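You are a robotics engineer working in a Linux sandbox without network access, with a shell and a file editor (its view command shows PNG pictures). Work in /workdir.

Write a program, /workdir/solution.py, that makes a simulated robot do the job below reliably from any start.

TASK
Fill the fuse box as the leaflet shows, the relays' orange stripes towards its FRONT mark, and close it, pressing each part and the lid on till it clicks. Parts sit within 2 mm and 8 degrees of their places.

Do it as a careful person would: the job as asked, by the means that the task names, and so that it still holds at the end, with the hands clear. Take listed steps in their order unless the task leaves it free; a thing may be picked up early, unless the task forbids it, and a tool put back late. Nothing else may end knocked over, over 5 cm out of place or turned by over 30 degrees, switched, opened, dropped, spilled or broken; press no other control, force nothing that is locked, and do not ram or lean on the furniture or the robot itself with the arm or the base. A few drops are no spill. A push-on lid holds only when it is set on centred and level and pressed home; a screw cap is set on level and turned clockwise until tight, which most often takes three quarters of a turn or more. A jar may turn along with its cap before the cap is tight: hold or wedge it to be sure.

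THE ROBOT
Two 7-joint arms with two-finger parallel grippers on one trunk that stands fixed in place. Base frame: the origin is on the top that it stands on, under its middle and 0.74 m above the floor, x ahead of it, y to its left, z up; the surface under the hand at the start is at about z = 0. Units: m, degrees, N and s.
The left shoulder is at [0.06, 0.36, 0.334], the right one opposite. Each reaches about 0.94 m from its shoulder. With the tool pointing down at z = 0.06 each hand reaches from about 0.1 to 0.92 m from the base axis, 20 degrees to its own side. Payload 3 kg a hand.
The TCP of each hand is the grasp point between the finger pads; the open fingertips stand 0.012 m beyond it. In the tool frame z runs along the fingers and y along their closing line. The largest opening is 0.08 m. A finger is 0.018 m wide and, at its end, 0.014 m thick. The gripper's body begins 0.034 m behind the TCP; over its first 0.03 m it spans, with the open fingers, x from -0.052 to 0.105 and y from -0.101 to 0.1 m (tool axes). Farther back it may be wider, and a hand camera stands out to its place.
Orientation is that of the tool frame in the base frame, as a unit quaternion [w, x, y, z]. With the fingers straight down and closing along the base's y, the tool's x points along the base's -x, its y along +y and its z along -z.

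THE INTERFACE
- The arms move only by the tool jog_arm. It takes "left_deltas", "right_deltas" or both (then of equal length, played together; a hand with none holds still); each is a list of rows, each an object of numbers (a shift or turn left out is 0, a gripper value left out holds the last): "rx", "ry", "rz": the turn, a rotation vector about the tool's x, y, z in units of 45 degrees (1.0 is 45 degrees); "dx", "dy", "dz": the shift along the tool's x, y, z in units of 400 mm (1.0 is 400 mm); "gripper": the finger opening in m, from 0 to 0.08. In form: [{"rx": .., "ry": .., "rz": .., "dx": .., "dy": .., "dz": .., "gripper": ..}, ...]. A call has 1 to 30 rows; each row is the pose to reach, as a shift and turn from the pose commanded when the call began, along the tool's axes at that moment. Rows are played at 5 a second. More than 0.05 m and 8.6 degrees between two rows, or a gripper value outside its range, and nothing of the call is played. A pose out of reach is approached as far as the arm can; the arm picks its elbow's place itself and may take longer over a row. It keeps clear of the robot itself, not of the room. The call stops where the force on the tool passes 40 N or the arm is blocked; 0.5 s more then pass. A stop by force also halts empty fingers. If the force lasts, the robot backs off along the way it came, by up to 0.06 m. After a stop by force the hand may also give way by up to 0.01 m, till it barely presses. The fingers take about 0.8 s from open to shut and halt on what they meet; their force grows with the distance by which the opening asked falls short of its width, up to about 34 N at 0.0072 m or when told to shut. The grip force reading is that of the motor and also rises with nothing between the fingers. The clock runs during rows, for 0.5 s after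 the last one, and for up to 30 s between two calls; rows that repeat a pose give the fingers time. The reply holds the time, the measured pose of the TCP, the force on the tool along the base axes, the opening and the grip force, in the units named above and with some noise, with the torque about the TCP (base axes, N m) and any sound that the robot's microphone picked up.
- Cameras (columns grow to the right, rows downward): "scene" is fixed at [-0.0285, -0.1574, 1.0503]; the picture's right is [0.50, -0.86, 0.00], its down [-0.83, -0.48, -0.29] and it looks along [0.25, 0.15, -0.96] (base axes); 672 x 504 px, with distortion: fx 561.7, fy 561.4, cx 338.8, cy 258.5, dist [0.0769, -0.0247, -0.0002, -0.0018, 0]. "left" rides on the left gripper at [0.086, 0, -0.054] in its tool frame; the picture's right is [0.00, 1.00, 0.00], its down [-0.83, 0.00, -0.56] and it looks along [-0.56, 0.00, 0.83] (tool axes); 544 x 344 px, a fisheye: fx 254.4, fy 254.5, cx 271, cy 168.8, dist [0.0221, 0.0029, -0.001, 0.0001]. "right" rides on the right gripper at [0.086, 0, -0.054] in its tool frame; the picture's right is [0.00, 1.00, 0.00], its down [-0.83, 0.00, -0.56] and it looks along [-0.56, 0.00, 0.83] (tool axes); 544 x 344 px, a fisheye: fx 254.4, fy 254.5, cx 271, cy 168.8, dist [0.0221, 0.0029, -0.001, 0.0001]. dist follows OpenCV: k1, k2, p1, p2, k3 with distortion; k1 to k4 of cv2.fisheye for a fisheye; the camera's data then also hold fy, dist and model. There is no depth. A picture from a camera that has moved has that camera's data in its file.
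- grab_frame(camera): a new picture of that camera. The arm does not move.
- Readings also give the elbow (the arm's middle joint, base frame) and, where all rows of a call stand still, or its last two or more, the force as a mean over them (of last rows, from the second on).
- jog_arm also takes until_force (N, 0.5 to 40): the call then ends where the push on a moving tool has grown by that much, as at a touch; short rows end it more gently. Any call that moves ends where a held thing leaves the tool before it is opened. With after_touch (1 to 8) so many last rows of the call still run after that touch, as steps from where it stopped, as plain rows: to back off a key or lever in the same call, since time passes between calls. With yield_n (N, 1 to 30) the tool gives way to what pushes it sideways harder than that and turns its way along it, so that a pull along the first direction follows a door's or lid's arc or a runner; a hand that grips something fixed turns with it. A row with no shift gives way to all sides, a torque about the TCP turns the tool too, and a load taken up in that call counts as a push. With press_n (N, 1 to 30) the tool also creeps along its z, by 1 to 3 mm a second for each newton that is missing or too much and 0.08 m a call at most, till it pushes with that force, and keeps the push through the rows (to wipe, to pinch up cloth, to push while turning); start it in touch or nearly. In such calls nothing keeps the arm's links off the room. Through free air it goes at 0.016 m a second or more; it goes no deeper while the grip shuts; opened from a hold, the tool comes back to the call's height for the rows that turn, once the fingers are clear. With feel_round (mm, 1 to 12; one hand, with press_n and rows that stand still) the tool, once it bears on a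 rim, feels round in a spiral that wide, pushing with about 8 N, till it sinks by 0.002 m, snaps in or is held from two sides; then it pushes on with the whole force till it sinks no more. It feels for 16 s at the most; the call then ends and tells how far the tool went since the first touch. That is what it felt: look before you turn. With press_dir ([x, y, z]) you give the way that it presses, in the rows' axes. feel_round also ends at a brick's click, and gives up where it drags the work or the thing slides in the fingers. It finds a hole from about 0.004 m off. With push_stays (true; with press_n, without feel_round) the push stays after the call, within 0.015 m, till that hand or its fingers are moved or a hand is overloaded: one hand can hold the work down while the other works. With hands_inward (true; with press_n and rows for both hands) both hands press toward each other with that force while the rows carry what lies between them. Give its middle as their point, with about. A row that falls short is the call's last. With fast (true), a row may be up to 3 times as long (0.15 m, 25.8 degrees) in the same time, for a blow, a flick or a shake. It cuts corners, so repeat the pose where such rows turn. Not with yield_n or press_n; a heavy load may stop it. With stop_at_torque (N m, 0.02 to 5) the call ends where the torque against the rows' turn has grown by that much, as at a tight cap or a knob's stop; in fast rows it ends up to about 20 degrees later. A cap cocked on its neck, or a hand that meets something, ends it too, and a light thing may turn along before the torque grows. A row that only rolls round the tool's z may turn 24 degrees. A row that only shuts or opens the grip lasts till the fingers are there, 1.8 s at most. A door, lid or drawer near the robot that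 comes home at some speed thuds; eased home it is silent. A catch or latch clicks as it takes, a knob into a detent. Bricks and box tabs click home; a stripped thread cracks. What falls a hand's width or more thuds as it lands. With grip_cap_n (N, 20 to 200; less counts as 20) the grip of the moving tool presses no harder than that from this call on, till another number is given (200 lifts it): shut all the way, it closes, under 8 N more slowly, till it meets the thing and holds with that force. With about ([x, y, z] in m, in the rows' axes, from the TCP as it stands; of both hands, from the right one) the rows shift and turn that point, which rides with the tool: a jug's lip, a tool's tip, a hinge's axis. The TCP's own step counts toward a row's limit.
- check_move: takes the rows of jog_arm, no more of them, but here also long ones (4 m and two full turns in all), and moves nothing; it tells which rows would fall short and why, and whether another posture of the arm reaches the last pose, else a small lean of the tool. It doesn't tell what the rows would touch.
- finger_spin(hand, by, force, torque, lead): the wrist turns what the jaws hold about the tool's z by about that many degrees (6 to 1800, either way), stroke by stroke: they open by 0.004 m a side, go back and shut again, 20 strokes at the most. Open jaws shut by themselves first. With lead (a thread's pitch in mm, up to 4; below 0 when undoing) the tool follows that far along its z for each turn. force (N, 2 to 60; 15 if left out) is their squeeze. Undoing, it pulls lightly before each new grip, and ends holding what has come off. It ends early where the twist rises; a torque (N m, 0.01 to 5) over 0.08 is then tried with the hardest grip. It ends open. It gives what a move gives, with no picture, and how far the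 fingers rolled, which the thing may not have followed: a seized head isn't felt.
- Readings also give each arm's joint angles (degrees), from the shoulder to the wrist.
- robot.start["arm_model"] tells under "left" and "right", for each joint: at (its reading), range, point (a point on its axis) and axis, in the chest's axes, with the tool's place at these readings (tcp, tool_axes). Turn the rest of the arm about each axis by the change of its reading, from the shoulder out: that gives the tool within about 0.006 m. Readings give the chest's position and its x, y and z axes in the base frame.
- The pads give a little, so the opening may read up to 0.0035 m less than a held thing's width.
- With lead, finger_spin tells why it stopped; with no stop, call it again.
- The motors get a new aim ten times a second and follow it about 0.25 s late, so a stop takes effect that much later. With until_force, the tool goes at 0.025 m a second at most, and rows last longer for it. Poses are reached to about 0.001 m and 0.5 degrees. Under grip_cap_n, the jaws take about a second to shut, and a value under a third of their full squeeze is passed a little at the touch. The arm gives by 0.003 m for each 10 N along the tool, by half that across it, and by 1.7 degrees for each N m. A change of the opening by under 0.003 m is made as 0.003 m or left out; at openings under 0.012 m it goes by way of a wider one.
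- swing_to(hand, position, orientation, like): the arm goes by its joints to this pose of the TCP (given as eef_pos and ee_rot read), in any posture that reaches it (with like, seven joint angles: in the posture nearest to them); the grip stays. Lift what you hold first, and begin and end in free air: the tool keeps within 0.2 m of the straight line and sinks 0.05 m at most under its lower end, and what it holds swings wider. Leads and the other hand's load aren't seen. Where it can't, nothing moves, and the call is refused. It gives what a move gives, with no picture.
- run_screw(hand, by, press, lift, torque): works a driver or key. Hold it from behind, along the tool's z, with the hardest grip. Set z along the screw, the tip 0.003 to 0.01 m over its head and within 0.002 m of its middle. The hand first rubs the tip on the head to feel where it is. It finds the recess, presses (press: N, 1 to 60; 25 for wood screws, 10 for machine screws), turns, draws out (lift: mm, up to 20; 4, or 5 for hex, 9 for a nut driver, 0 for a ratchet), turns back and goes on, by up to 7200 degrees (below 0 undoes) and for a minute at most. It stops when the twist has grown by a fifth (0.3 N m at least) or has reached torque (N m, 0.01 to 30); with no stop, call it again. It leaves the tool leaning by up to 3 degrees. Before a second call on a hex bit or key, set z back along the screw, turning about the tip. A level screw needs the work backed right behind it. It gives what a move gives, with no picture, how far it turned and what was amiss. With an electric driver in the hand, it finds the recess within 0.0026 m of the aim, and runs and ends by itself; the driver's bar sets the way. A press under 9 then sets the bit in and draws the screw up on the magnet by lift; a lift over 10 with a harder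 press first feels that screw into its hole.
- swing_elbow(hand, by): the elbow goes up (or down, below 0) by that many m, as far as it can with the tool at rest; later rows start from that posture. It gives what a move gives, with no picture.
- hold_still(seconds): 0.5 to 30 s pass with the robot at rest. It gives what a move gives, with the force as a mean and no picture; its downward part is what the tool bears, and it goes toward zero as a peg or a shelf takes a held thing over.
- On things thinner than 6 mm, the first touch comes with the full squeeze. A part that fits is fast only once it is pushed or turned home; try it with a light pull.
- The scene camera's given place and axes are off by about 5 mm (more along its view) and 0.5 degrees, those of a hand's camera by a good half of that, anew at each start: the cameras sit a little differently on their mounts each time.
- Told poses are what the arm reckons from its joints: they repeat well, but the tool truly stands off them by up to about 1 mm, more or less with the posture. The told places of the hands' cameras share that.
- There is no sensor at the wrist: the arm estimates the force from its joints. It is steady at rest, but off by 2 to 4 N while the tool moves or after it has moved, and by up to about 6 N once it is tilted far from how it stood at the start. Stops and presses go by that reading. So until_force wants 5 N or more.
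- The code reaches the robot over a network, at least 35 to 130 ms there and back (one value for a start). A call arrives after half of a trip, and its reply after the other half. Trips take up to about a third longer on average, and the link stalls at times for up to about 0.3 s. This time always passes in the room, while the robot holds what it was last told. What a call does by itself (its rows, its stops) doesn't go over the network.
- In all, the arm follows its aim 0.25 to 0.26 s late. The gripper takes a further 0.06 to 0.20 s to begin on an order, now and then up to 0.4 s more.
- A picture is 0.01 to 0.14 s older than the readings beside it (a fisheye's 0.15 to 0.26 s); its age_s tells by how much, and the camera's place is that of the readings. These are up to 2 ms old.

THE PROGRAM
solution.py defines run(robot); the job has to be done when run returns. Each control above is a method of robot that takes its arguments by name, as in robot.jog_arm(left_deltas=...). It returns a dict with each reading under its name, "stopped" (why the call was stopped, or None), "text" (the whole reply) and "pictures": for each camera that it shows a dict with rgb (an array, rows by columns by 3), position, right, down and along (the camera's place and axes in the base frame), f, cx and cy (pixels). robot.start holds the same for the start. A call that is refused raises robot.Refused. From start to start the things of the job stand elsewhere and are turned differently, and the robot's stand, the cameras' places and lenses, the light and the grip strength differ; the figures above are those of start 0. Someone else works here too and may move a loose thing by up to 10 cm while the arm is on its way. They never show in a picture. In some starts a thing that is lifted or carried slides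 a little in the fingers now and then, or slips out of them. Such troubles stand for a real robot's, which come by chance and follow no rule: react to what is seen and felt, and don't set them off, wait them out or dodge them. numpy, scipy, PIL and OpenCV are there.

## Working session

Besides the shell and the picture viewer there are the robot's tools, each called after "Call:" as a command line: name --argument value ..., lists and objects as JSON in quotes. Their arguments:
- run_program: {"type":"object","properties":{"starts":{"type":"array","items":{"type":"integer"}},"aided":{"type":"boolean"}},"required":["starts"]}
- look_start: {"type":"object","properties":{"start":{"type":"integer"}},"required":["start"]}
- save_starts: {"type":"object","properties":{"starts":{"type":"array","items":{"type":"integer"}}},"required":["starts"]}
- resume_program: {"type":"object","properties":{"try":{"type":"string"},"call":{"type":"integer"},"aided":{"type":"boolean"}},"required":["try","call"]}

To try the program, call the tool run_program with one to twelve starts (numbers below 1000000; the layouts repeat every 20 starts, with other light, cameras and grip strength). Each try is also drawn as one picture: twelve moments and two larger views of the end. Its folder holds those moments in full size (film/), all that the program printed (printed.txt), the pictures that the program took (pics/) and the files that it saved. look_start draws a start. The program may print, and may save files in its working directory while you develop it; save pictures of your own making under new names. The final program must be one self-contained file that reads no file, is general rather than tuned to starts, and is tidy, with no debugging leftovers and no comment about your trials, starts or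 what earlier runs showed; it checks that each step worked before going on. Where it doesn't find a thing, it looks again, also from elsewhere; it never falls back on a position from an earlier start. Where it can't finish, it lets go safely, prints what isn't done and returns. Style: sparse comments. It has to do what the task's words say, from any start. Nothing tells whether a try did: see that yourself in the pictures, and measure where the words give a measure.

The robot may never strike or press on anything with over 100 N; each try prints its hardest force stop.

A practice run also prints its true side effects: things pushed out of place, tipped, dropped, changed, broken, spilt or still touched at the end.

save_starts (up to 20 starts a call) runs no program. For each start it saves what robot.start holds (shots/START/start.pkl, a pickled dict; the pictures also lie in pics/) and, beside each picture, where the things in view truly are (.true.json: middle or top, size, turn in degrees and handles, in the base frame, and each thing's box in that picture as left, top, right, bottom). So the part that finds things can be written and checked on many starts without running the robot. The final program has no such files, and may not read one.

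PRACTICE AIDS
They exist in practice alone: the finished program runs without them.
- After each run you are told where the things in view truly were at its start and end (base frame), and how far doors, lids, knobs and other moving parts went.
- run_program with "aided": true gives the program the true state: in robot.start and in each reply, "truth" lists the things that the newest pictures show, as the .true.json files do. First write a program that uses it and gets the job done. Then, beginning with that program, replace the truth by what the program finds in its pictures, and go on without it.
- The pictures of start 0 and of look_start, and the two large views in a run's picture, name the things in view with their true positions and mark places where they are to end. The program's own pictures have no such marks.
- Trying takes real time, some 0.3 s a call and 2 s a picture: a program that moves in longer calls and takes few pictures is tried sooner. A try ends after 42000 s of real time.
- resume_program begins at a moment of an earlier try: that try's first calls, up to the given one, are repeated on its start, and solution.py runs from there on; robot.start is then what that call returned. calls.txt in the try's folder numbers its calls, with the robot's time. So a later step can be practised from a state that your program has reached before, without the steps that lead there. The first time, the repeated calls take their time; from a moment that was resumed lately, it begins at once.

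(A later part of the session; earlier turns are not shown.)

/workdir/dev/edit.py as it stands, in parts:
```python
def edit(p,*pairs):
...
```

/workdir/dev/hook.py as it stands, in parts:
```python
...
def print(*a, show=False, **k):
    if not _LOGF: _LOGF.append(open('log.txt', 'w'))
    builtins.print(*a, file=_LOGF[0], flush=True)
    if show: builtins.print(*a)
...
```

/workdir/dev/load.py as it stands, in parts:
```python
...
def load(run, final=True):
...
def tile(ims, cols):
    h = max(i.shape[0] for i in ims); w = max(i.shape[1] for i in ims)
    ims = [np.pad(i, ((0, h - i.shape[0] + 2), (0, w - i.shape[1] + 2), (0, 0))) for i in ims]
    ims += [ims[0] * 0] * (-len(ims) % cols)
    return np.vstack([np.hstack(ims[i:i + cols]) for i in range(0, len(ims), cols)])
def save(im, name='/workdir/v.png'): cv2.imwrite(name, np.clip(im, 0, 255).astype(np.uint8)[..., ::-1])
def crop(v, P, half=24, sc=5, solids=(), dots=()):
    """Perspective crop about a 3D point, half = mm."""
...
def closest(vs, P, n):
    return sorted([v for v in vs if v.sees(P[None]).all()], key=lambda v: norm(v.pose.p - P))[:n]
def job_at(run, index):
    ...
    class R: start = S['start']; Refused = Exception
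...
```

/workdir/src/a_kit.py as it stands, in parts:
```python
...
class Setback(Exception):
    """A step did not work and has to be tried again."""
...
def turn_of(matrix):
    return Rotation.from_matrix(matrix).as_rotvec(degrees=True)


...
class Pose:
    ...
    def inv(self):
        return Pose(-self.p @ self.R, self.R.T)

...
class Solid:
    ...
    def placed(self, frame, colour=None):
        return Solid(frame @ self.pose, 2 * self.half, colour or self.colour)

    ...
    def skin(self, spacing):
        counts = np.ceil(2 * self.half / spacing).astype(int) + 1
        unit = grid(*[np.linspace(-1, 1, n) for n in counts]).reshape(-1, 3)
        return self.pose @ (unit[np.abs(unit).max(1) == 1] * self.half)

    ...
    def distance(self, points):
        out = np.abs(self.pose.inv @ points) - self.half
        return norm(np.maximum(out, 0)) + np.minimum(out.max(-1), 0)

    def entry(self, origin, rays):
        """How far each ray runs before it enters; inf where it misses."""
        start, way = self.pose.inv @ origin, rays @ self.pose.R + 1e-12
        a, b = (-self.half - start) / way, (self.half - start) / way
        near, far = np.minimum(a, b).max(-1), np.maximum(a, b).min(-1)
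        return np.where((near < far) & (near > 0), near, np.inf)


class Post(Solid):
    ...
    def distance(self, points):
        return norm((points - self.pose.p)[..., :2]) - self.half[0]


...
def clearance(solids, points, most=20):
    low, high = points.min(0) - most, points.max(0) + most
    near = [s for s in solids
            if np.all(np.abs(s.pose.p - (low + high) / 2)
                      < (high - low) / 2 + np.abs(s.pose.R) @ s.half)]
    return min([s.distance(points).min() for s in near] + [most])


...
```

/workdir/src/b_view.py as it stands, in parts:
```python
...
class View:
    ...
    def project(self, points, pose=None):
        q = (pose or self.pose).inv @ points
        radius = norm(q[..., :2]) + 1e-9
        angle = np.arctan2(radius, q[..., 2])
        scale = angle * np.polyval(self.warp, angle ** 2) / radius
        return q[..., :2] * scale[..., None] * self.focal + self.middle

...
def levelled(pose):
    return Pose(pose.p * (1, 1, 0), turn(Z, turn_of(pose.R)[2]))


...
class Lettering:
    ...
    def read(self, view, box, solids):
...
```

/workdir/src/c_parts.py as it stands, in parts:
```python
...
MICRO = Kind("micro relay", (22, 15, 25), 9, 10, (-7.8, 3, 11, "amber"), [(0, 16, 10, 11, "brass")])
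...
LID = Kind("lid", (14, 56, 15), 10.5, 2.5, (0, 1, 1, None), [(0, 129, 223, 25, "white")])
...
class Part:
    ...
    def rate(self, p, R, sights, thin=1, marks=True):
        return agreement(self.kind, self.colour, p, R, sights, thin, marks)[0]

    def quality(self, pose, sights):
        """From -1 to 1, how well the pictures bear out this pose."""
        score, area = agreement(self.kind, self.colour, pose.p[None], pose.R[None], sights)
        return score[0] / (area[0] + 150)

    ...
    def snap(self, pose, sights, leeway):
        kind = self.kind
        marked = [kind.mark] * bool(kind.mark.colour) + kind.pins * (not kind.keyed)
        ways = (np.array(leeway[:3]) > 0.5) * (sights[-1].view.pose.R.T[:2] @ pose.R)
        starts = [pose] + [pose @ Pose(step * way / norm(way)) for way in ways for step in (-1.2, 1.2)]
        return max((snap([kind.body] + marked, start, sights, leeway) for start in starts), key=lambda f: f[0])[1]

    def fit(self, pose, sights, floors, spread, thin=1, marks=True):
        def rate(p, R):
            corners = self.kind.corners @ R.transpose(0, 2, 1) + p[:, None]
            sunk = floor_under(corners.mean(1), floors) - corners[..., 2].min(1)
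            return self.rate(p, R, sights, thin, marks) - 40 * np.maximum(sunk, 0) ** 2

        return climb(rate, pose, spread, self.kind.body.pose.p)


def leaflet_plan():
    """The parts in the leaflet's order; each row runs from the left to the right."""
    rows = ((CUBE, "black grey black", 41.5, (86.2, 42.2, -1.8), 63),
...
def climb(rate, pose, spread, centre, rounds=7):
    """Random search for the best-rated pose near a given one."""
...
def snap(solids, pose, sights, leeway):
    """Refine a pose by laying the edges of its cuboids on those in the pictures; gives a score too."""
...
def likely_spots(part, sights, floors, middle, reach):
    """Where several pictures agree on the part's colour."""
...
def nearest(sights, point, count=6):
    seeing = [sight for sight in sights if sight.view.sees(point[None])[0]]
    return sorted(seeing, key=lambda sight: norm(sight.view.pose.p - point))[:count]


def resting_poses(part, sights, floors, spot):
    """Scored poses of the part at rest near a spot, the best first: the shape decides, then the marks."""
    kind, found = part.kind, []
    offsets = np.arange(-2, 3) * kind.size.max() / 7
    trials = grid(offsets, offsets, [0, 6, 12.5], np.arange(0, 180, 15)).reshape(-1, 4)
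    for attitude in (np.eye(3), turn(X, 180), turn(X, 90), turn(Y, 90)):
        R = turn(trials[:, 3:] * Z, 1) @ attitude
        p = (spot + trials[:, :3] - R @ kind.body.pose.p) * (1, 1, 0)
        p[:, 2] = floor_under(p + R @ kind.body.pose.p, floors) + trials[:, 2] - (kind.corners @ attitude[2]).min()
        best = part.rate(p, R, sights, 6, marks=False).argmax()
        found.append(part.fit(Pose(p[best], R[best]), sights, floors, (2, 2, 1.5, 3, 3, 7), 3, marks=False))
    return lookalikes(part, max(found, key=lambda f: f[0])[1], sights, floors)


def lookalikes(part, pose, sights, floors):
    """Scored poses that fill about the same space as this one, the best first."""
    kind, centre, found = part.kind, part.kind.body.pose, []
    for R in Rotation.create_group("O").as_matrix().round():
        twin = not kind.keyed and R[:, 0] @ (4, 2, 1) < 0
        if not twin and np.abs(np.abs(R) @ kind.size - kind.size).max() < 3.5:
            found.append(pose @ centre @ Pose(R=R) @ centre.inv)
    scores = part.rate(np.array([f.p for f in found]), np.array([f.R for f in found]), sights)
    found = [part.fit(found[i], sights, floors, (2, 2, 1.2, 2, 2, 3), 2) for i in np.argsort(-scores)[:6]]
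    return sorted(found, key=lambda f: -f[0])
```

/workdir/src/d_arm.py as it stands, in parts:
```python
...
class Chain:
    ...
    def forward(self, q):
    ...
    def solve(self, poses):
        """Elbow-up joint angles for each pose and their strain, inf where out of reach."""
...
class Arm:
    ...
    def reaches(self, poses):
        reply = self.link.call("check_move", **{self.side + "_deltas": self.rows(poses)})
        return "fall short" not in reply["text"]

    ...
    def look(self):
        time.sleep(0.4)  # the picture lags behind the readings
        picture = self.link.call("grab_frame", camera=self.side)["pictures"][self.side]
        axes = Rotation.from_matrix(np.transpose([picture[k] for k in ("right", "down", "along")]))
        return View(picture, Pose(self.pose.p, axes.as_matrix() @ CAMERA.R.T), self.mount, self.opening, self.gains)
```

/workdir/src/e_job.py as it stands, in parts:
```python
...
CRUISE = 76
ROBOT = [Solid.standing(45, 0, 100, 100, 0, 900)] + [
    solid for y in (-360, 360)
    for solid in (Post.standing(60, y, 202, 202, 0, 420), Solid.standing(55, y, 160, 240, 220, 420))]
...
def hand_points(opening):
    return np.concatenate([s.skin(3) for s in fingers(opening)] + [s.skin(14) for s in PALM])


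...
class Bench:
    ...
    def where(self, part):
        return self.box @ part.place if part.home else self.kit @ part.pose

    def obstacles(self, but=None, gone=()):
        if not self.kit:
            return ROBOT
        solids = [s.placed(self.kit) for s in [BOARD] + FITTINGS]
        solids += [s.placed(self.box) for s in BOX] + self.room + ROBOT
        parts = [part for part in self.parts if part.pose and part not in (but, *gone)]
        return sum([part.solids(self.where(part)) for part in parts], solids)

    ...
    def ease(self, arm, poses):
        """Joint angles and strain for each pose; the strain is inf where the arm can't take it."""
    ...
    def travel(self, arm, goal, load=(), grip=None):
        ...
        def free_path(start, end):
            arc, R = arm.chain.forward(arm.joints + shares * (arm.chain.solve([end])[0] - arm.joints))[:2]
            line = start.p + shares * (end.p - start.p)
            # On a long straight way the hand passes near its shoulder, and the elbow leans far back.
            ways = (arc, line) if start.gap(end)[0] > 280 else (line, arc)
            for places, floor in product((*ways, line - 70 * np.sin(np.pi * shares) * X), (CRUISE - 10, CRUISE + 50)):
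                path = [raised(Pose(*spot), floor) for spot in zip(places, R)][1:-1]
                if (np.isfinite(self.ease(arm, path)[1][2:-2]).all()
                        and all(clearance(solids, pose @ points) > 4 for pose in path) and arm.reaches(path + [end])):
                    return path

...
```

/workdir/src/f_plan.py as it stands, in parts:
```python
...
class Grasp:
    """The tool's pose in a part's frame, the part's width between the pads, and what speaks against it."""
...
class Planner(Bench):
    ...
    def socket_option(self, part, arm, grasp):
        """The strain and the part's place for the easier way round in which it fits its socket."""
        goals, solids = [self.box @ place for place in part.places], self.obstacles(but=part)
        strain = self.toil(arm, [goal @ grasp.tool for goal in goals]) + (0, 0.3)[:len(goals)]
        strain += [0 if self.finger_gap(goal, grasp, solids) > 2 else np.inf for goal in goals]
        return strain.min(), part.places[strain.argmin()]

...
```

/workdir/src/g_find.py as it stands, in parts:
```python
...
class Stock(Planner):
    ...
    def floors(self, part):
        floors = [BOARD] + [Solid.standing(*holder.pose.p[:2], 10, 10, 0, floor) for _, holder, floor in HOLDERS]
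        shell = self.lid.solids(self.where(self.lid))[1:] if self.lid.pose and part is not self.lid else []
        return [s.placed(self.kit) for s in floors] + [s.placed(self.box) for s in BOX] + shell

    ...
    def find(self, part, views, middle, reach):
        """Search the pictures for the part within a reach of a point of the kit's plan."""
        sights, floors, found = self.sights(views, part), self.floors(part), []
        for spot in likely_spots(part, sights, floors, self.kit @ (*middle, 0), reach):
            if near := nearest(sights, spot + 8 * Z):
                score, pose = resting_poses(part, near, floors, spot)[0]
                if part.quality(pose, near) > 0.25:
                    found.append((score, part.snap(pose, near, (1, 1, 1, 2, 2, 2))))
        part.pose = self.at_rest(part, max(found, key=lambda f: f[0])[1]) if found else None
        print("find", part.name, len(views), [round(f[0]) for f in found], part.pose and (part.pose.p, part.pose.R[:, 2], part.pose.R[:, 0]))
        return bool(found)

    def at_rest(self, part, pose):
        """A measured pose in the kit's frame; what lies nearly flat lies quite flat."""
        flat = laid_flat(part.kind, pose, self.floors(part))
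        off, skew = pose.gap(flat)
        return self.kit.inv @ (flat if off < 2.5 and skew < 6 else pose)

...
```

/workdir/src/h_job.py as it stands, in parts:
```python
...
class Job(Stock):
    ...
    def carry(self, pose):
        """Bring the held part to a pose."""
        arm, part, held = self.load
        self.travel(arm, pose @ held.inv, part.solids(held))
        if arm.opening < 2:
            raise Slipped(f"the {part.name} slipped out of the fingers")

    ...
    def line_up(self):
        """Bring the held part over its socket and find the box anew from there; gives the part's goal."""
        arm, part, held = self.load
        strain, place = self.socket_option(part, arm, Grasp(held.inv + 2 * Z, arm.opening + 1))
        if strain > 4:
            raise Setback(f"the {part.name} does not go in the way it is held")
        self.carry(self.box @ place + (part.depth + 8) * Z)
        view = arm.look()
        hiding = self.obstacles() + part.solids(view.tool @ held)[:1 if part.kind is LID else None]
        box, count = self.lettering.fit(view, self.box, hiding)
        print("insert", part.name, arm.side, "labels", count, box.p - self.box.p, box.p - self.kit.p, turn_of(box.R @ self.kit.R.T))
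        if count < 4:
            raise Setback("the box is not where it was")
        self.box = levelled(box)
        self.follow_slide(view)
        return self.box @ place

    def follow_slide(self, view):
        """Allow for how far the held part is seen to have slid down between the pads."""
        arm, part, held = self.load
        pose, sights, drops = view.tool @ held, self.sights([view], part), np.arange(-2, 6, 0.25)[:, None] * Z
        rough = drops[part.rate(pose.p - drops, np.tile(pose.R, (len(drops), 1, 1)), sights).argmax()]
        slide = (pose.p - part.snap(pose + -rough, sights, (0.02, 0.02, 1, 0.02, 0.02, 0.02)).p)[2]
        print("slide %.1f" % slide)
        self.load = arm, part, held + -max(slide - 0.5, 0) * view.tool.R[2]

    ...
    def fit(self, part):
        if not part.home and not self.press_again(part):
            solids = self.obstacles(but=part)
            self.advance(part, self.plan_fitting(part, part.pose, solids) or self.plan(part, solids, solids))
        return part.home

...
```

```bash
cd /workdir; cat > dev/x.py <<'EOF'
exec(open('/workdir/dev/load.py').read())
L,vs=load('042_start382')
j=job_at('042_start382',8)
part=j.parts[2]; print(part.name, part.pose.p)
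views=vs[36:38]
sights=j.sights(views,part); floors=j.floors(part)
pose=j.kit@part.pose
print('old',part.rate(pose.p[None],pose.R[None],sights,2),part.quality(pose,sights))
s,f=part.fit(pose,sights,floors,(2,2,1.2,2,2,3),2); print('fit',s,(j.kit.inv@f).p,f.R[2],part.quality(f,sights))
last=(part.pose @ part.kind.body.pose.p)[:2]
for spot in likely_spots(part,sights,floors,j.kit@(*last,0),(110,110)):
    near=nearest(sights,spot+8*Z)
    print('spot',j.kit.inv@spot)
    for s,f in resting_poses(part,near,floors,spot): print('  ',round(s),(j.kit.inv@f@part.kind.body.pose.p),f.R[:,2],f.R[:,0],round(part.quality(f,near),2))
EOF
python dev/x.py
```

```text
black cube relay [-28. 235.  49.]
old [1043.46] 0.41022697951968384
fit 1472.1089811117993 [-27.72 234.19  48.16] [-0.    0.01  1.  ] 0.623408574363863
spot [-24. 233.  13.]
   1463 [-27.31 233.94  28.94] [ 0.99 -0.14  0.03] [-0.03  0.    1.  ] 0.63
   1329 [-27.9  232.99  25.97] [-0.25 -0.97  0.03] [0.01 0.03 1.  ] 0.62
   1294 [-25.63 235.2   27.45] [ 0.99 -0.14 -0.05] [-0.14 -0.99  0.02] 0.53
   1266 [-26.07 234.98  26.83] [-0.97  0.23  0.1 ] [ 0.1  -0.03  0.99] 0.5
   1259 [-27.62 234.02  26.38] [ 0.34  0.94 -0.01] [0.01 0.   1.  ] 0.52
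   634 [-29.09 235.15  32.51] [-0.01 -0.01  1.  ] [ 0.97 -0.25  0.  ] 0.55
spot [ 38.03 153.03  12.  ]
   -745 [ 38.97 161.29  25.46] [0.93 0.36 0.  ] [-0.36  0.93  0.  ] -0.45
   -877 [ 38.7  158.46  25.2 ] [0.94 0.33 0.  ] [ 0.01 -0.   -1.  ] -0.42
   -886 [ 38.64 160.85  25.66] [-0.94 -0.35  0.  ] [ 0.35 -0.94  0.  ] -0.47
   -905 [ 36.2  158.29  25.42] [-0.94 -0.35 -0.  ] [ 0.  0. -1.] -0.41
   -2428 [ 37.41 162.03  30.49] [-0.01  0.02  1.  ] [-0.96 -0.29 -0.  ] -0.56
   -2655 [ 39.57 161.48  30.29] [0. 0. 1.] [ 0.35 -0.94  0.  ] -0.56
spot [-25.97 157.    12.  ]
   -463 [-31.79 164.31  25.12] [0.98 0.21 0.01] [-0.01  0.    1.  ] -0.38
   -548 [-31.9  165.19  25.33] [ 0.96  0.29 -0.  ] [ 0.29 -0.96 -0.  ] -0.39
   -559 [-33.43 164.66  25.8 ] [0.97 0.25 0.  ] [ 0.01 -0.02 -1.  ] -0.44
   -599 [-31.68 164.57  26.09] [ 0.97  0.25 -0.03] [-0.25  0.97  0.  ] -0.43
   -666 [-30.68 164.89  25.69] [-0.96 -0.27  0.01] [-0.01 -0.02 -1.  ] -0.44
   -2211 [-34.   161.18  30.16] [-0.    0.01  1.  ] [ 0.26 -0.97  0.01] -0.53
spot [ 44.   241.03  12.  ]
   -2446 [ 41.37 236.87  25.1 ] [ 0.99 -0.13  0.  ] [-0.   -0.01  1.  ] -0.76
   -2472 [ 42.3  243.1   25.51] [ 1.   -0.01 -0.07] [ 0.01  1.   -0.01] -0.76
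   -2499 [ 40.76 238.66  25.55] [0.99 0.12 0.01] [ 0.12 -0.99 -0.  ] -0.78
   -2552 [ 41.01 240.17  25.56] [ 0.07 -1.   -0.02] [ 0.04 -0.02  1.  ] -0.77
   -2566 [ 40.51 241.52  24.98] [ 1.   -0.06 -0.02] [-0.02 -0.   -1.  ] -0.77
   -2658 [ 40.55 245.66  26.31] [ 0.03  1.   -0.02] [-1.    0.03  0.01] -0.78
```

```bash
cd /workdir; cat > dev/y.py <<'EOF'
exec(open('/workdir/dev/load.py').read())
j=job_at('042_start382',18)
arm,part,held=j.load
arm.aim=Pose((177.2,207.7,116.1),arm.aim.R)
q0=np.radians([52,24,23,131,-20,14,-179])
points=np.concatenate([hand_points(22)]+[s.skin(4) for s in part.solids(held)])
solids=j.obstacles(); shares=np.linspace(0,1,15)[:,None]
def raised(pose,floor=CRUISE): return pose+max(0,floor-(pose@points)[:,2].min())*Z
print('now',clearance(solids,arm.aim@points),[round(s.distance(arm.aim@points).min()) for s in ROBOT], j.ease(arm,[arm.aim]))
strain,place=j.socket_option(part,arm,Grasp(held.inv+2*Z,23))
for goal in (j.box@place@held.inv+30*Z,arm.home):
    end=raised(goal); start=arm.aim
    arc,R=arm.chain.forward(q0+shares*(arm.chain.solve([end])[0]-q0))[:2]
    line=start.p+shares*(end.p-start.p)
    for name,places in (('line',line),('arc',arc),('bow',line-70*np.sin(np.pi*shares)*X),('bow+',line+70*np.sin(np.pi*shares)*X)):
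        path=[raised(Pose(*s),CRUISE-10) for s in zip(places,R)][1:-1]
        print(name,j.ease(arm,path)[1].round(1),[round(clearance(solids,p@points)) for p in path])
EOF
python dev/y.py
```

```text
now 2.4312732916153124 [86, 387, 360, 2, 10] (array([[ 1.06,  0.39,  0.27,  2.29, -0.16,  0.23, -3.26]]), array([0.15]))
line [0. 0. 0. 0. 0. 0. 0. 0. 0. 0. 0. 0. 0.] [2, 4, 14, 20, 20, 14, 18, 16, 14, 12, 12, 12, 12]
arc [0. 0. 0. 0. 0. 0. 0. 0. 0. 0. 0. 0. 0.] [4, 7, 13, 20, 20, 19, 14, 12, 12, 12, 12, 13, 13]
bow [0.  0.  0.  0.  0.  0.  0.  0.  0.  0.  0.  0.1 0.1] [2, -8, 5, -4, -24, -33, -26, -18, -37, -31, -16, 9, 14]
bow+ [0. 0. 0. 0. 0. 0. 0. 0. 0. 0. 0. 0. 0.] [2, 20, 20, 12, 13, 14, 20, 20, 20, 20, 20, 14, 12]
line [ 0.  0.  0.  0.  0.  0.  0. inf inf inf inf  0.  0.] [20, 20, 20, 20, 20, 20, 20, 20, 20, 20, 20, 20, 20]
arc [0. 0. 0. 0. 0. 0. 0. 0. 0. 0. 0. 0. 0.] [19, 20, 20, 20, 20, 20, 20, 6, -7, -19, -17, 2, 20]
bow [ 0.  0.  0.  0.  0. inf inf inf inf inf inf inf  0.] [20, 20, 20, 20, 20, 20, 20, 20, 20, 20, 20, 20, 20]
bow+ [0. 0. 0. 0. 0. 0. 0. 0. 0. 0. 0. 0. 0.] [20, 20, 20, 20, 20, 20, 20, 20, 20, 20, 20, 20, 20]
```

```bash
cd /workdir; cat > dev/e1.py <<'EOF'
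exec(open('/workdir/dev/edit.py').read())
edit('src/e_job.py',
 ('''            for places, floor in product((*ways, line - 70 * np.sin(np.pi * shares) * X), (CRUISE - 10, CRUISE + 50)):
''','''            bows = [line + bow * np.sin(np.pi * shares) * X for bow in (-70, 70)]
            margin = min(clearance(solids, pose @ points, 5) for pose in (start, end)) - 1
            for places, floor in product((*ways, *bows), (CRUISE - 10, CRUISE + 50)):
'''),
 ('''                if (np.isfinite(self.ease(arm, path)[1][2:-2]).all()
                        and all(clearance(solids, pose @ points) > 4 for pose in path) and arm.reaches(path + [end])):
''','''                if (all(clearance(solids, pose @ points) > margin for pose in path)
                        and np.isfinite(self.ease(arm, path)[1][2:-2]).all() and arm.reaches(path + [end])):
'''))
edit('src/g_find.py',
 (('''        """Search the pictures for the part within''','''        part.pose = self.at_rest(part, max(found'''),
 '''        """Search the pictures for the part within a reach of a point of the kit's plan; its last pose is favoured."""
        sights, floors, guesses = self.sights(views, part), self.floors(part), []
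        for spot in likely_spots(part, sights, floors, self.kit @ (*middle, 0), reach):
            if near := nearest(sights, spot + 8 * Z):
                guesses.append((*resting_poses(part, near, floors, spot)[0], near))
        if part.pose and (near := nearest(sights, self.where(part).p)):
            score, pose = part.settle(self.where(part), near, floors)
            guesses.append((1.1 * score, pose, near))
        found = [(score, part.snap(pose, near, (1, 1, 1, 2, 2, 2)))
                 for score, pose, near in guesses if part.quality(pose, near) > 0.25]
'''))
edit('src/c_parts.py',
 ('''        return climb(rate, pose, spread, self.kind.body.pose.p)
''','''        return climb(rate, pose, spread, self.kind.body.pose.p)

    def settle(self, pose, sights, floors):
        return self.fit(pose, sights, floors, (2, 2, 1.2, 2, 2, 3), 2)
'''),
 ('''    found = [part.fit(found[i], sights, floors, (2, 2, 1.2, 2, 2, 3), 2) for i in np.argsort(-scores)[:6]]
    return sorted(found, key=lambda f: -f[0])''','''    return max((part.settle(found[i], sights, floors) for i in np.argsort(-scores)[:6]), key=lambda f: f[0])'''),
 ('''def resting_poses(part, sights, floors, spot):
    """Scored poses of the part at rest near a spot, the best first: the shape decides, then the marks."""''',
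  '''def resting_pose(part, sights, floors, spot):
    """The score and pose of the part at rest near a spot: the shape decides, then the marks."""'''),
 ('return lookalikes(part,','return best_lookalike(part,'),
 ('''def lookalikes(part, pose, sights, floors):
    """Scored poses that fill about the same space as this one, the best first."""''',
  '''def best_lookalike(part, pose, sights, floors):
    """Of the poses that fill about the same space as this one, the best with its score."""'''))
edit('src/g_find.py', ('(*resting_poses(part, near, floors, spot)[0], near)','(*resting_pose(part, near, floors, spot), near)'))
edit('src/h_job.py',
 (('''        self.carry(self.box @ place + (part.depth + 8) * Z)
        view = arm.look()''','''    def follow_slide'''),
 '''        for rise in (8, 55):
            self.carry(self.box @ place + (part.depth + rise) * Z)
            view = arm.look()
            hiding = self.obstacles() + part.solids(view.tool @ held)[:1 if part.kind is LID else None]
            box, count = self.lettering.fit(view, self.box, hiding)
            print("insert", part.name, arm.side, "labels", count, box.p - self.box.p, box.p - self.kit.p, turn_of(box.R @ self.kit.R.T))
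            if count >= 4:
                self.box = levelled(box)
                self.follow_slide(view)
                return self.box @ place
        raise Setback("the box is not where it was")

'''))
EOF
python dev/e1.py; grep -n "resting_poses\|lookalikes(" src/*.py dev/*.py | cut -c1-100; f=runs/042_start359/log.txt; grep -n "PLAN\|SETB" $f | head -12; python - <<'EOF'
exec(open('/workdir/dev/load.py').read())
L,vs=load('042_start359')
save(tile([vs[i].rgb for i in (57,58,59,60,62,64)],2))
for i in (39,42,50,55,58,59,60,61,62,65,70,81,82):
    print(i,[(e['centre'],e.get('tilt')) for e in (vs[i].truth or []) if 'grey' in e['name']])
EOF
```

```text
dev/e1.py:19:                guesses.append((*resting_poses(part, near, floors, spot)[0], near))
dev/e1.py:35: ('''def resting_poses(part, sights, floors, spot):
dev/e1.py:39: ('return lookalikes(part,','return best_lookalike(part,'),
dev/e1.py:40: ('''def lookalikes(part, pose, sights, floors):
dev/e1.py:44:edit('src/g_find.py', ('(*resting_poses(part, near, floors, spot)[0], near)','(*resting
dev/ptest.py:31:            if ss: res.append((resting_poses(p,ss,floors,spot),ss))
dev/x.py:14:    for s,f in resting_poses(part,near,floors,spot): print('  ',round(s),(j.kit.inv@f@pa
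76:PLAN red blade fuse drag left 1.5
105:PLAN blue blade fuse drag left 0.0
137:PLAN black cube relay fit right 0.9
178:PLAN grey cube relay fit left 0.9
197:SETBACK a part slipped out of the fingers
263:PLAN grey cube relay pass right 1.6
273:SETBACK the grey cube relay is not where it was seen
341:PLAN grey cube relay pass right 1.5
410:PLAN black cube relay fit right 1.1
451:PLAN blue micro relay fit left 0.9
490:PLAN white micro relay fit left 1.3
525:PLAN blue micro relay fit left 0.9
39 []
42 []
50 []
55 []
58 []
59 []
60 []
61 []
62 []
65 []
70 []
81 []
82 []
```

View /workdir/v.png

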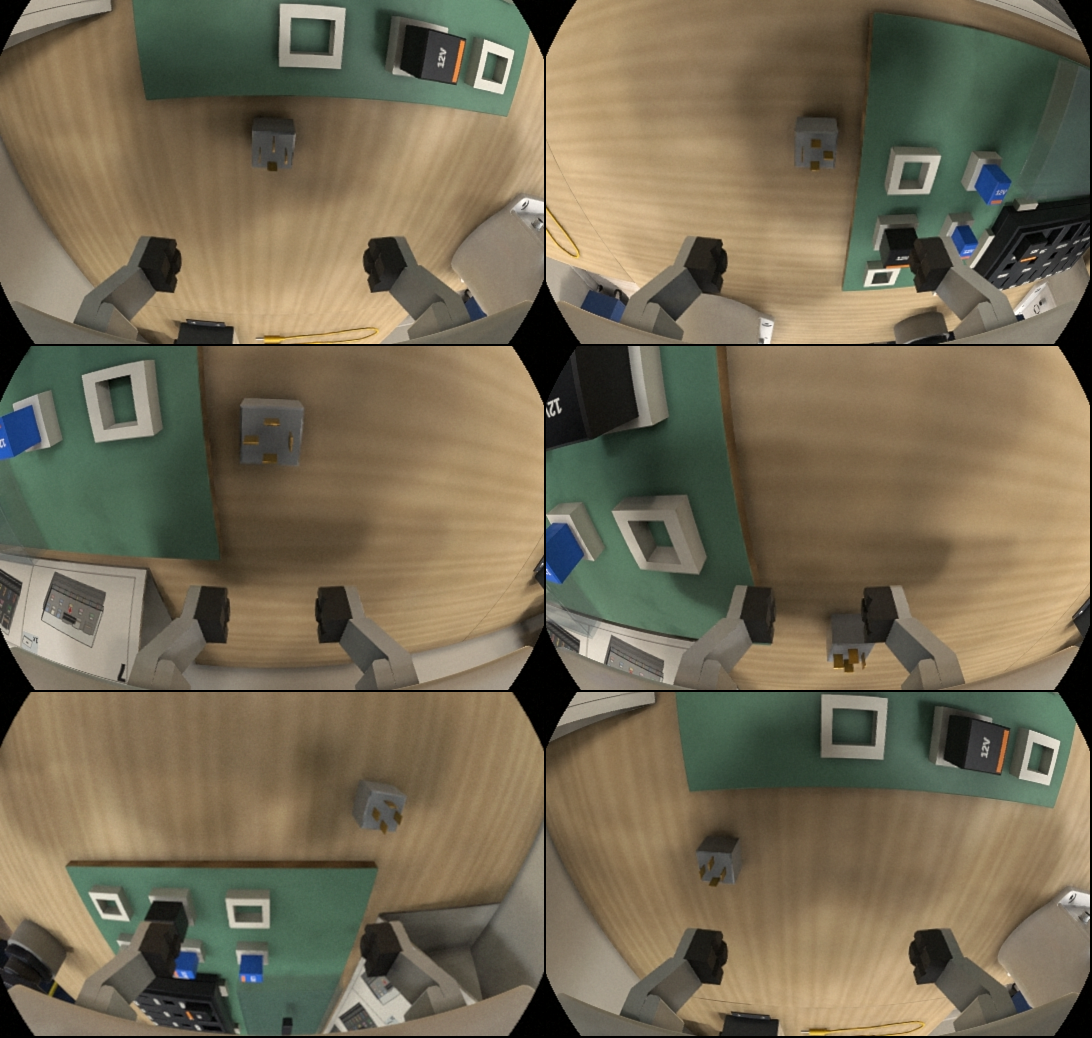

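```bash
cd /workdir; sed -n 40,54p dev/load.py; cat > dev/x.py <<'EOF'
exec(open('/workdir/dev/load.py').read())
L,vs=load('042_start359')
kit=Pose(*L['kit'])
def ortho(v,P,half,sc=8):
    g=(np.arange(2*half*sc)-half*sc+0.5)/sc
    pts=kit@(np.array(P)+(-g[:,None,None])*X+(-g[None,:,None])*Y)
    px=v.project(pts).astype(np.float32)
    return cv2.remap(np.ascontiguousarray(v.rgb),px[...,0],px[...,1],cv2.INTER_CUBIC)
ims=[ortho(vs[i],(132,309,z),22) for i,z in ((59,25),(59,36),(58,25))]
ims+=[crop(vs[i],vs[i].tool@np.array([55*(i==84),0,45 if i==84 else 35]),30,6)*1.2 for i in (84,85)]
ims+=[crop(vs[82],kit@np.array([207.6,330.6,20]),30,6)*1.2]
save(tile(ims,3))
EOF
python dev/x.py
```

```text
        return np.stack([q @ r, q @ dn], -1) * sc + (n - 1) / 2
    for s in solids:
        e = s.pose.inv @ v.pose.p
        for ax in range(3):
            b, c = (ax + 1) % 3, (ax + 2) % 3
            for sb in (-1, 1):
                for sc_ in (-1, 1):
                    if e[b] * sb > s.half[b] or e[c] * sc_ > s.half[c]:
                        u = np.zeros((2, 3)); u[:, b] = sb; u[:, c] = sc_; u[:, ax] = (-1, 1)
                        q = (to(s.pose @ (u * s.half)) * 16).round().astype(int)
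                        cv2.line(im, tuple(q[0].tolist()), tuple(q[1].tolist()), (255, 0, 255), 1, cv2.LINE_AA, 4)
    for Q in dots: cv2.circle(im, tuple(to(Q).round().astype(int).tolist()), 3, (0, 255, 255), -1)
    return im
def closest(vs, P, n):
    return sorted([v for v in vs if v.sees(P[None]).all()], key=lambda v: norm(v.pose.p - P))[:n]
```

View /workdir/v.png

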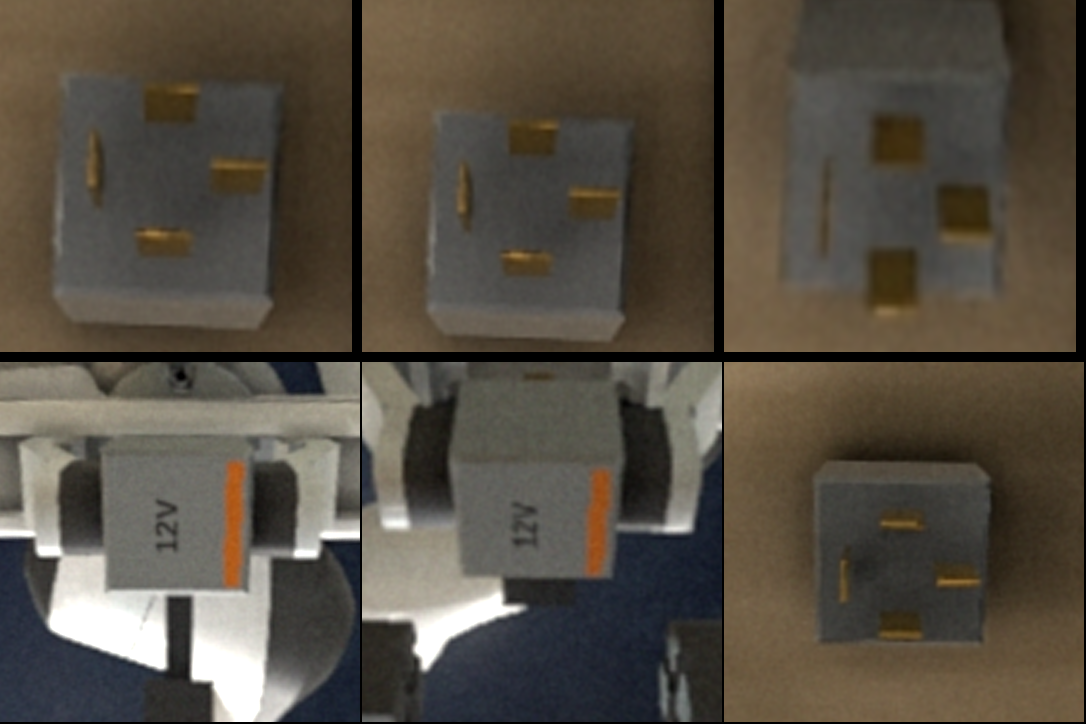

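```bash
cd /workdir; grep -h "^find.*micro" runs/034_start321/log.txt runs/032_start336/log.txt runs/030_start303/log.txt | cut -c1-170; cat > dev/x.py <<'EOF'
exec(open('/workdir/dev/load.py').read())
ims=[]
for run in ('034_start321','032_start336'):
    L,vs=load(run)
    S=[s for s in L['states'] if s['tag'].startswith('advance')][0]; kit=Pose(*S['kit'])
    for (P,h),part in zip(S['parts'],leaflet_plan()):
        if part.kind is MICRO and P[1][2,2]<0.9:
            pose=kit@Pose(*P); c=pose@np.array([0,0,-26])
            nxt=[s['call'] for s in L['states'] if s['tag'].startswith('hand_over')][0]
            vv=[v for v in vs if v.entry['call']<nxt]
            for v in closest(vv,c,4):
                ims.append(crop(v,c,22,6,[part.kind.body.placed(pose),part.kind.mark.placed(pose)],[pose@np.array([-11,0,-25])])*1.3)
save(tile(ims,4))
EOF
python dev/x.py
```

```text
find blue micro relay 12 [4278] (array([117.6 , 207.02,  19.5 ]), array([-0.78,  0.63, -0.  ]), array([-0.63, -0.78, -0.  ]))
find blue micro relay 12 [5266] (array([ 81.75, 197.46,  19.5 ]), array([-0.98,  0.19,  0.  ]), array([0.19, 0.98, 0.  ]))
find blue micro relay 12 [5472, 4041] (array([ 33.97, 207.83,  19.5 ]), array([ 0.75,  0.66, -0.  ]), array([ 0.66, -0.75,  0.  ]))
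find blue micro relay 12 [4041] (array([141.42, 190.23,  19.5 ]), array([ 0.89, -0.46, -0.  ]), array([ 0.46,  0.89, -0.  ]))
```

View /workdir/v.png

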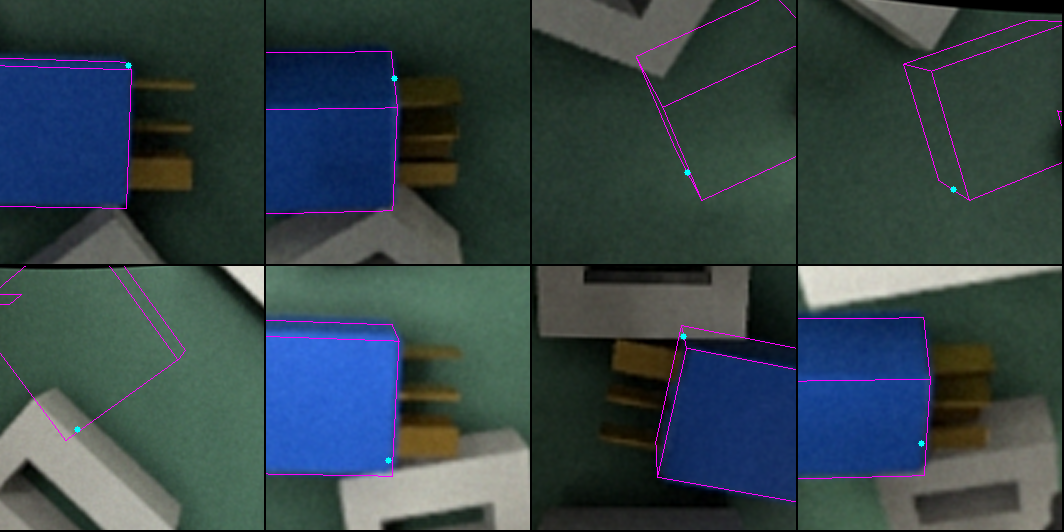

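```bash
cd /workdir; for r in 034_start321 032_start336 030_start303; do echo == $r; grep -A75 "^PLAN blue micro relay \(pass\|aside\)" runs/$r/log.txt | grep "^PLAN\|^stripe\|^held"; done; cat dev/ptest.py | head -60; cat dev/margins.py | head -30
```

```text
== 034_start321
PLAN blue micro relay aside right 3.9
held [ 10.46 -18.     8.22] [-90.    -0.05  -0.05]
PLAN blue micro relay pass right 1.7
held [-16.1   -0.     8.94] [-69.37  69.37 -69.23]
stripe [0.23 0.67]
held [-0.85 -0.    7.21] [-0.03 -0.03 90.  ]
held [-0.28 -0.    4.2 ] [ 0.04  0.04 90.  ]
held [ 0.84 -0.    4.21] [ 0.04  0.04 90.  ]
== 032_start336
PLAN blue micro relay aside left 3.4
held [ -2.49 -18.     7.71] [ -0.18 127.2  127.2 ]
PLAN blue micro relay pass left 1.7
held [-16.04   0.     8.46] [69.36 69.36 69.23]
stripe [0.62 0.09]
held [-0.11  0.    7.99] [-0.04 -0.04 90.  ]
held [0.79 0.   3.5 ] [ 0.19  0.19 90.  ]
held [-0.77  0.    3.55] [ 0.19  0.19 90.  ]
PLAN green cartridge fuse fit right 1.1
== 030_start303
PLAN blue micro relay aside right 4.1
held [-13.35 -18.     8.41] [  -0.09 -127.24 -127.24]
PLAN blue micro relay pass right 1.7
held [-16.14  -0.     9.  ] [69.03 69.03 69.44]
stripe [0.63 0.32]
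held [-2.01  0.    6.98] [ -0.22   0.22 -90.  ]
held [-0.79  0.    3.91] [ -0.37   0.37 -90.  ]
held [-0.42 -0.    3.89] [ -0.37   0.37 -90.  ]
PLAN white micro relay fit right 1.0
PLAN blue micro relay aside right 3.6
held [ -8.49 -18.    10.62] [-90.     0.22   0.22]
PLAN blue micro relay pass right 1.7
held [-16.15  -0.     8.58] [-69.53  69.53 -69.12]
PLAN blue micro relay pass left 1.8
held [-15.83  -0.     8.55] [-69.15  69.15 -69.37]
stripe [0.32 0.66]
held [-0.56  0.    6.98] [ -0.07   0.07 -90.  ]
held [-1.27 -0.    5.35] [ 11.86 -11.86 -89.43]
held [-0.39 -0.    5.58] [ 11.86 -11.86 -89.43]
PLAN green cartridge fuse fit right 1.0
exec(open('/workdir/dev/load.py').read())
OUT={}
def analyse(r):
    L,vs=load(r); kit=Pose(*L['kit']); vs=vs[L['first']:]
    fx=[s.placed(kit) for s in [BOARD]+BOX+HOLDERS+ROOM+[Solid.standing(155,0,129,223,12,37,'white'),Solid.standing(155,0,14,56,37,52,'black')]]+ROBOT
    floors=fx[:3]
    parts=sum(leaflet_steps(),[])
    t=time.time()
    sights=[Sight(v,fx) for v in vs]
    cands=[]
    for h in HOLDERS:
        kind={18.5:CUBE,14.5:MICRO,11.25:CARTRIDGE,14:BLADE}[h.half[0]]
        pose=kit@Pose((*h.pose.p[:2],{CUBE:49,MICRO:49,CARTRIDGE:34,BLADE:32.5}[kind]))
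        ss=nearest(sights,pose.p)
        cands+=[(p.quality(pose,ss),p,h,pose) for p in parts if p.kind is kind]
    0 and print('   amber',['%.2f'%q for q,p,h,_ in cands if p.colour in('orange','brown') and (h is HOLDERS[12] or h is HOLDERS[18])],'cube',['%.2f'%q for q,p,h,_ in cands if h in HOLDERS[:3] and p in parts[:2]])
    used=set(); acc=[]; rej=[]
    for q,p,h,pose in sorted(cands,key=lambda c:-c[0]):
        if p.pose is None and h not in used:
            if q>-0.3: p.pose=pose; used.add(h); acc.append('%.2f %s'%(q,p.name[:9]))
            else: rej.append('%.2f %s'%(q,p.name[:9]))
    0 and print(r,'held: low',acc[-3:],'rej',rej[:1],'t %.1f'%(time.time()-t))
    ims=[]
    while os.environ.get('FULL'):
        missing=[p for p in parts if p.pose is None]
        if not missing: break
        sights=[Sight(v,fx+sum([p.solids() for p in parts],[])) for v in vs]
        p=missing[0]; res=[]
        for spot in likely_spots(p,sights,floors,kit@np.array([40,0,0]),(210,380)):
            ss=nearest(sights,spot+8*Z)
            if ss: res.append((resting_poses(p,ss,floors,spot),ss))
        if not res: print('  none',p.name); parts.remove(p); continue
        res.sort(key=lambda x:-x[0][0][0]); f,ss=res[0]; pose=f[0][1]
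        fine=p.snap(pose,ss,(1,1,1,2,2,2))
        c=lambda P:(kit.inv@P)@np.array([0,0,-p.kind.height/2])
        print(r[-3:],p.name,'q %.2f'%p.quality(pose,ss),c(fine).round(1),'z',fine.R[:,2],'x',fine.R[:,0],' '.join('%d/%d'%(s,P.gap(pose)[1]) for s,P in f[:4]),[int(x[0][0][0]) for x in res[1:]])
        p.pose=fine; OUT.setdefault(r,[])
        ims+=([crop(s.view,fine@p.kind.body.pose.p,24,3.2,p.solids(),[fine@p.kind.mark.pose.p]) for s in ss]+[np.zeros((153,153,3),np.uint8)]*3)[:2]
    OUT[r]=(L['kit'],[((kit.inv@p.pose).p,(kit.inv@p.pose).R) for p in parts])
    return ims
ims=[]
for r in sys.argv[1:]: ims+=analyse(r)
if ims: save(tile(ims,10))
pickle.dump(OUT,open('/workdir/dev/layouts.pkl','wb'))
exec(open('dev/load.py').read())
for run in sys.argv[1:]:
    L, vs = load(run)
    if len(L.get('states',[]))<2 or not L.get('first'): continue
    j = job_at(run, 0); j.lid.pose = LID_REST
    S=L['states'][1]; views=[v for v in vs[L['first']:] if v.entry['call']<=S['call']]
    sights=j.sights(views,None)
    rows=[]
    for kind, holder, floor in HOLDERS:
        pose = Pose((*holder.pose.p[:2], floor + kind.height)); near = nearest(sights, j.kit @ pose.p)
        true=[p.colour for p,(P,h) in zip(j.parts,S['parts']) if P and norm(P[0]-pose.p)<1]
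        q={p.colour:p.quality(j.kit@pose,near) for p in j.parts if p.kind is kind}
        t=true[0] if true else None
        o=max((v,c) for c,v in q.items() if c!=t)
        rows.append((kind.name[:2],t,q.get(t),o))
    lo=sorted([r for r in rows if r[1]],key=lambda r:r[2])[:2]; hi=sorted(rows,key=lambda r:-r[3][0])[:3]
    em=[r for r in rows if not r[1]]
    print(run[-3:],'low',' '.join('%s-%s %.2f'%r[:3] for r in lo),'| wrong',' '.join('%s-%s(%.2f) as %s %.2f'%(r[0],r[1],r[2] or 0,r[3][1],r[3][0]) for r in hi),'| empty',' '.join('%s %.2f'%r[3][::-1] for r in em),flush=True)
```

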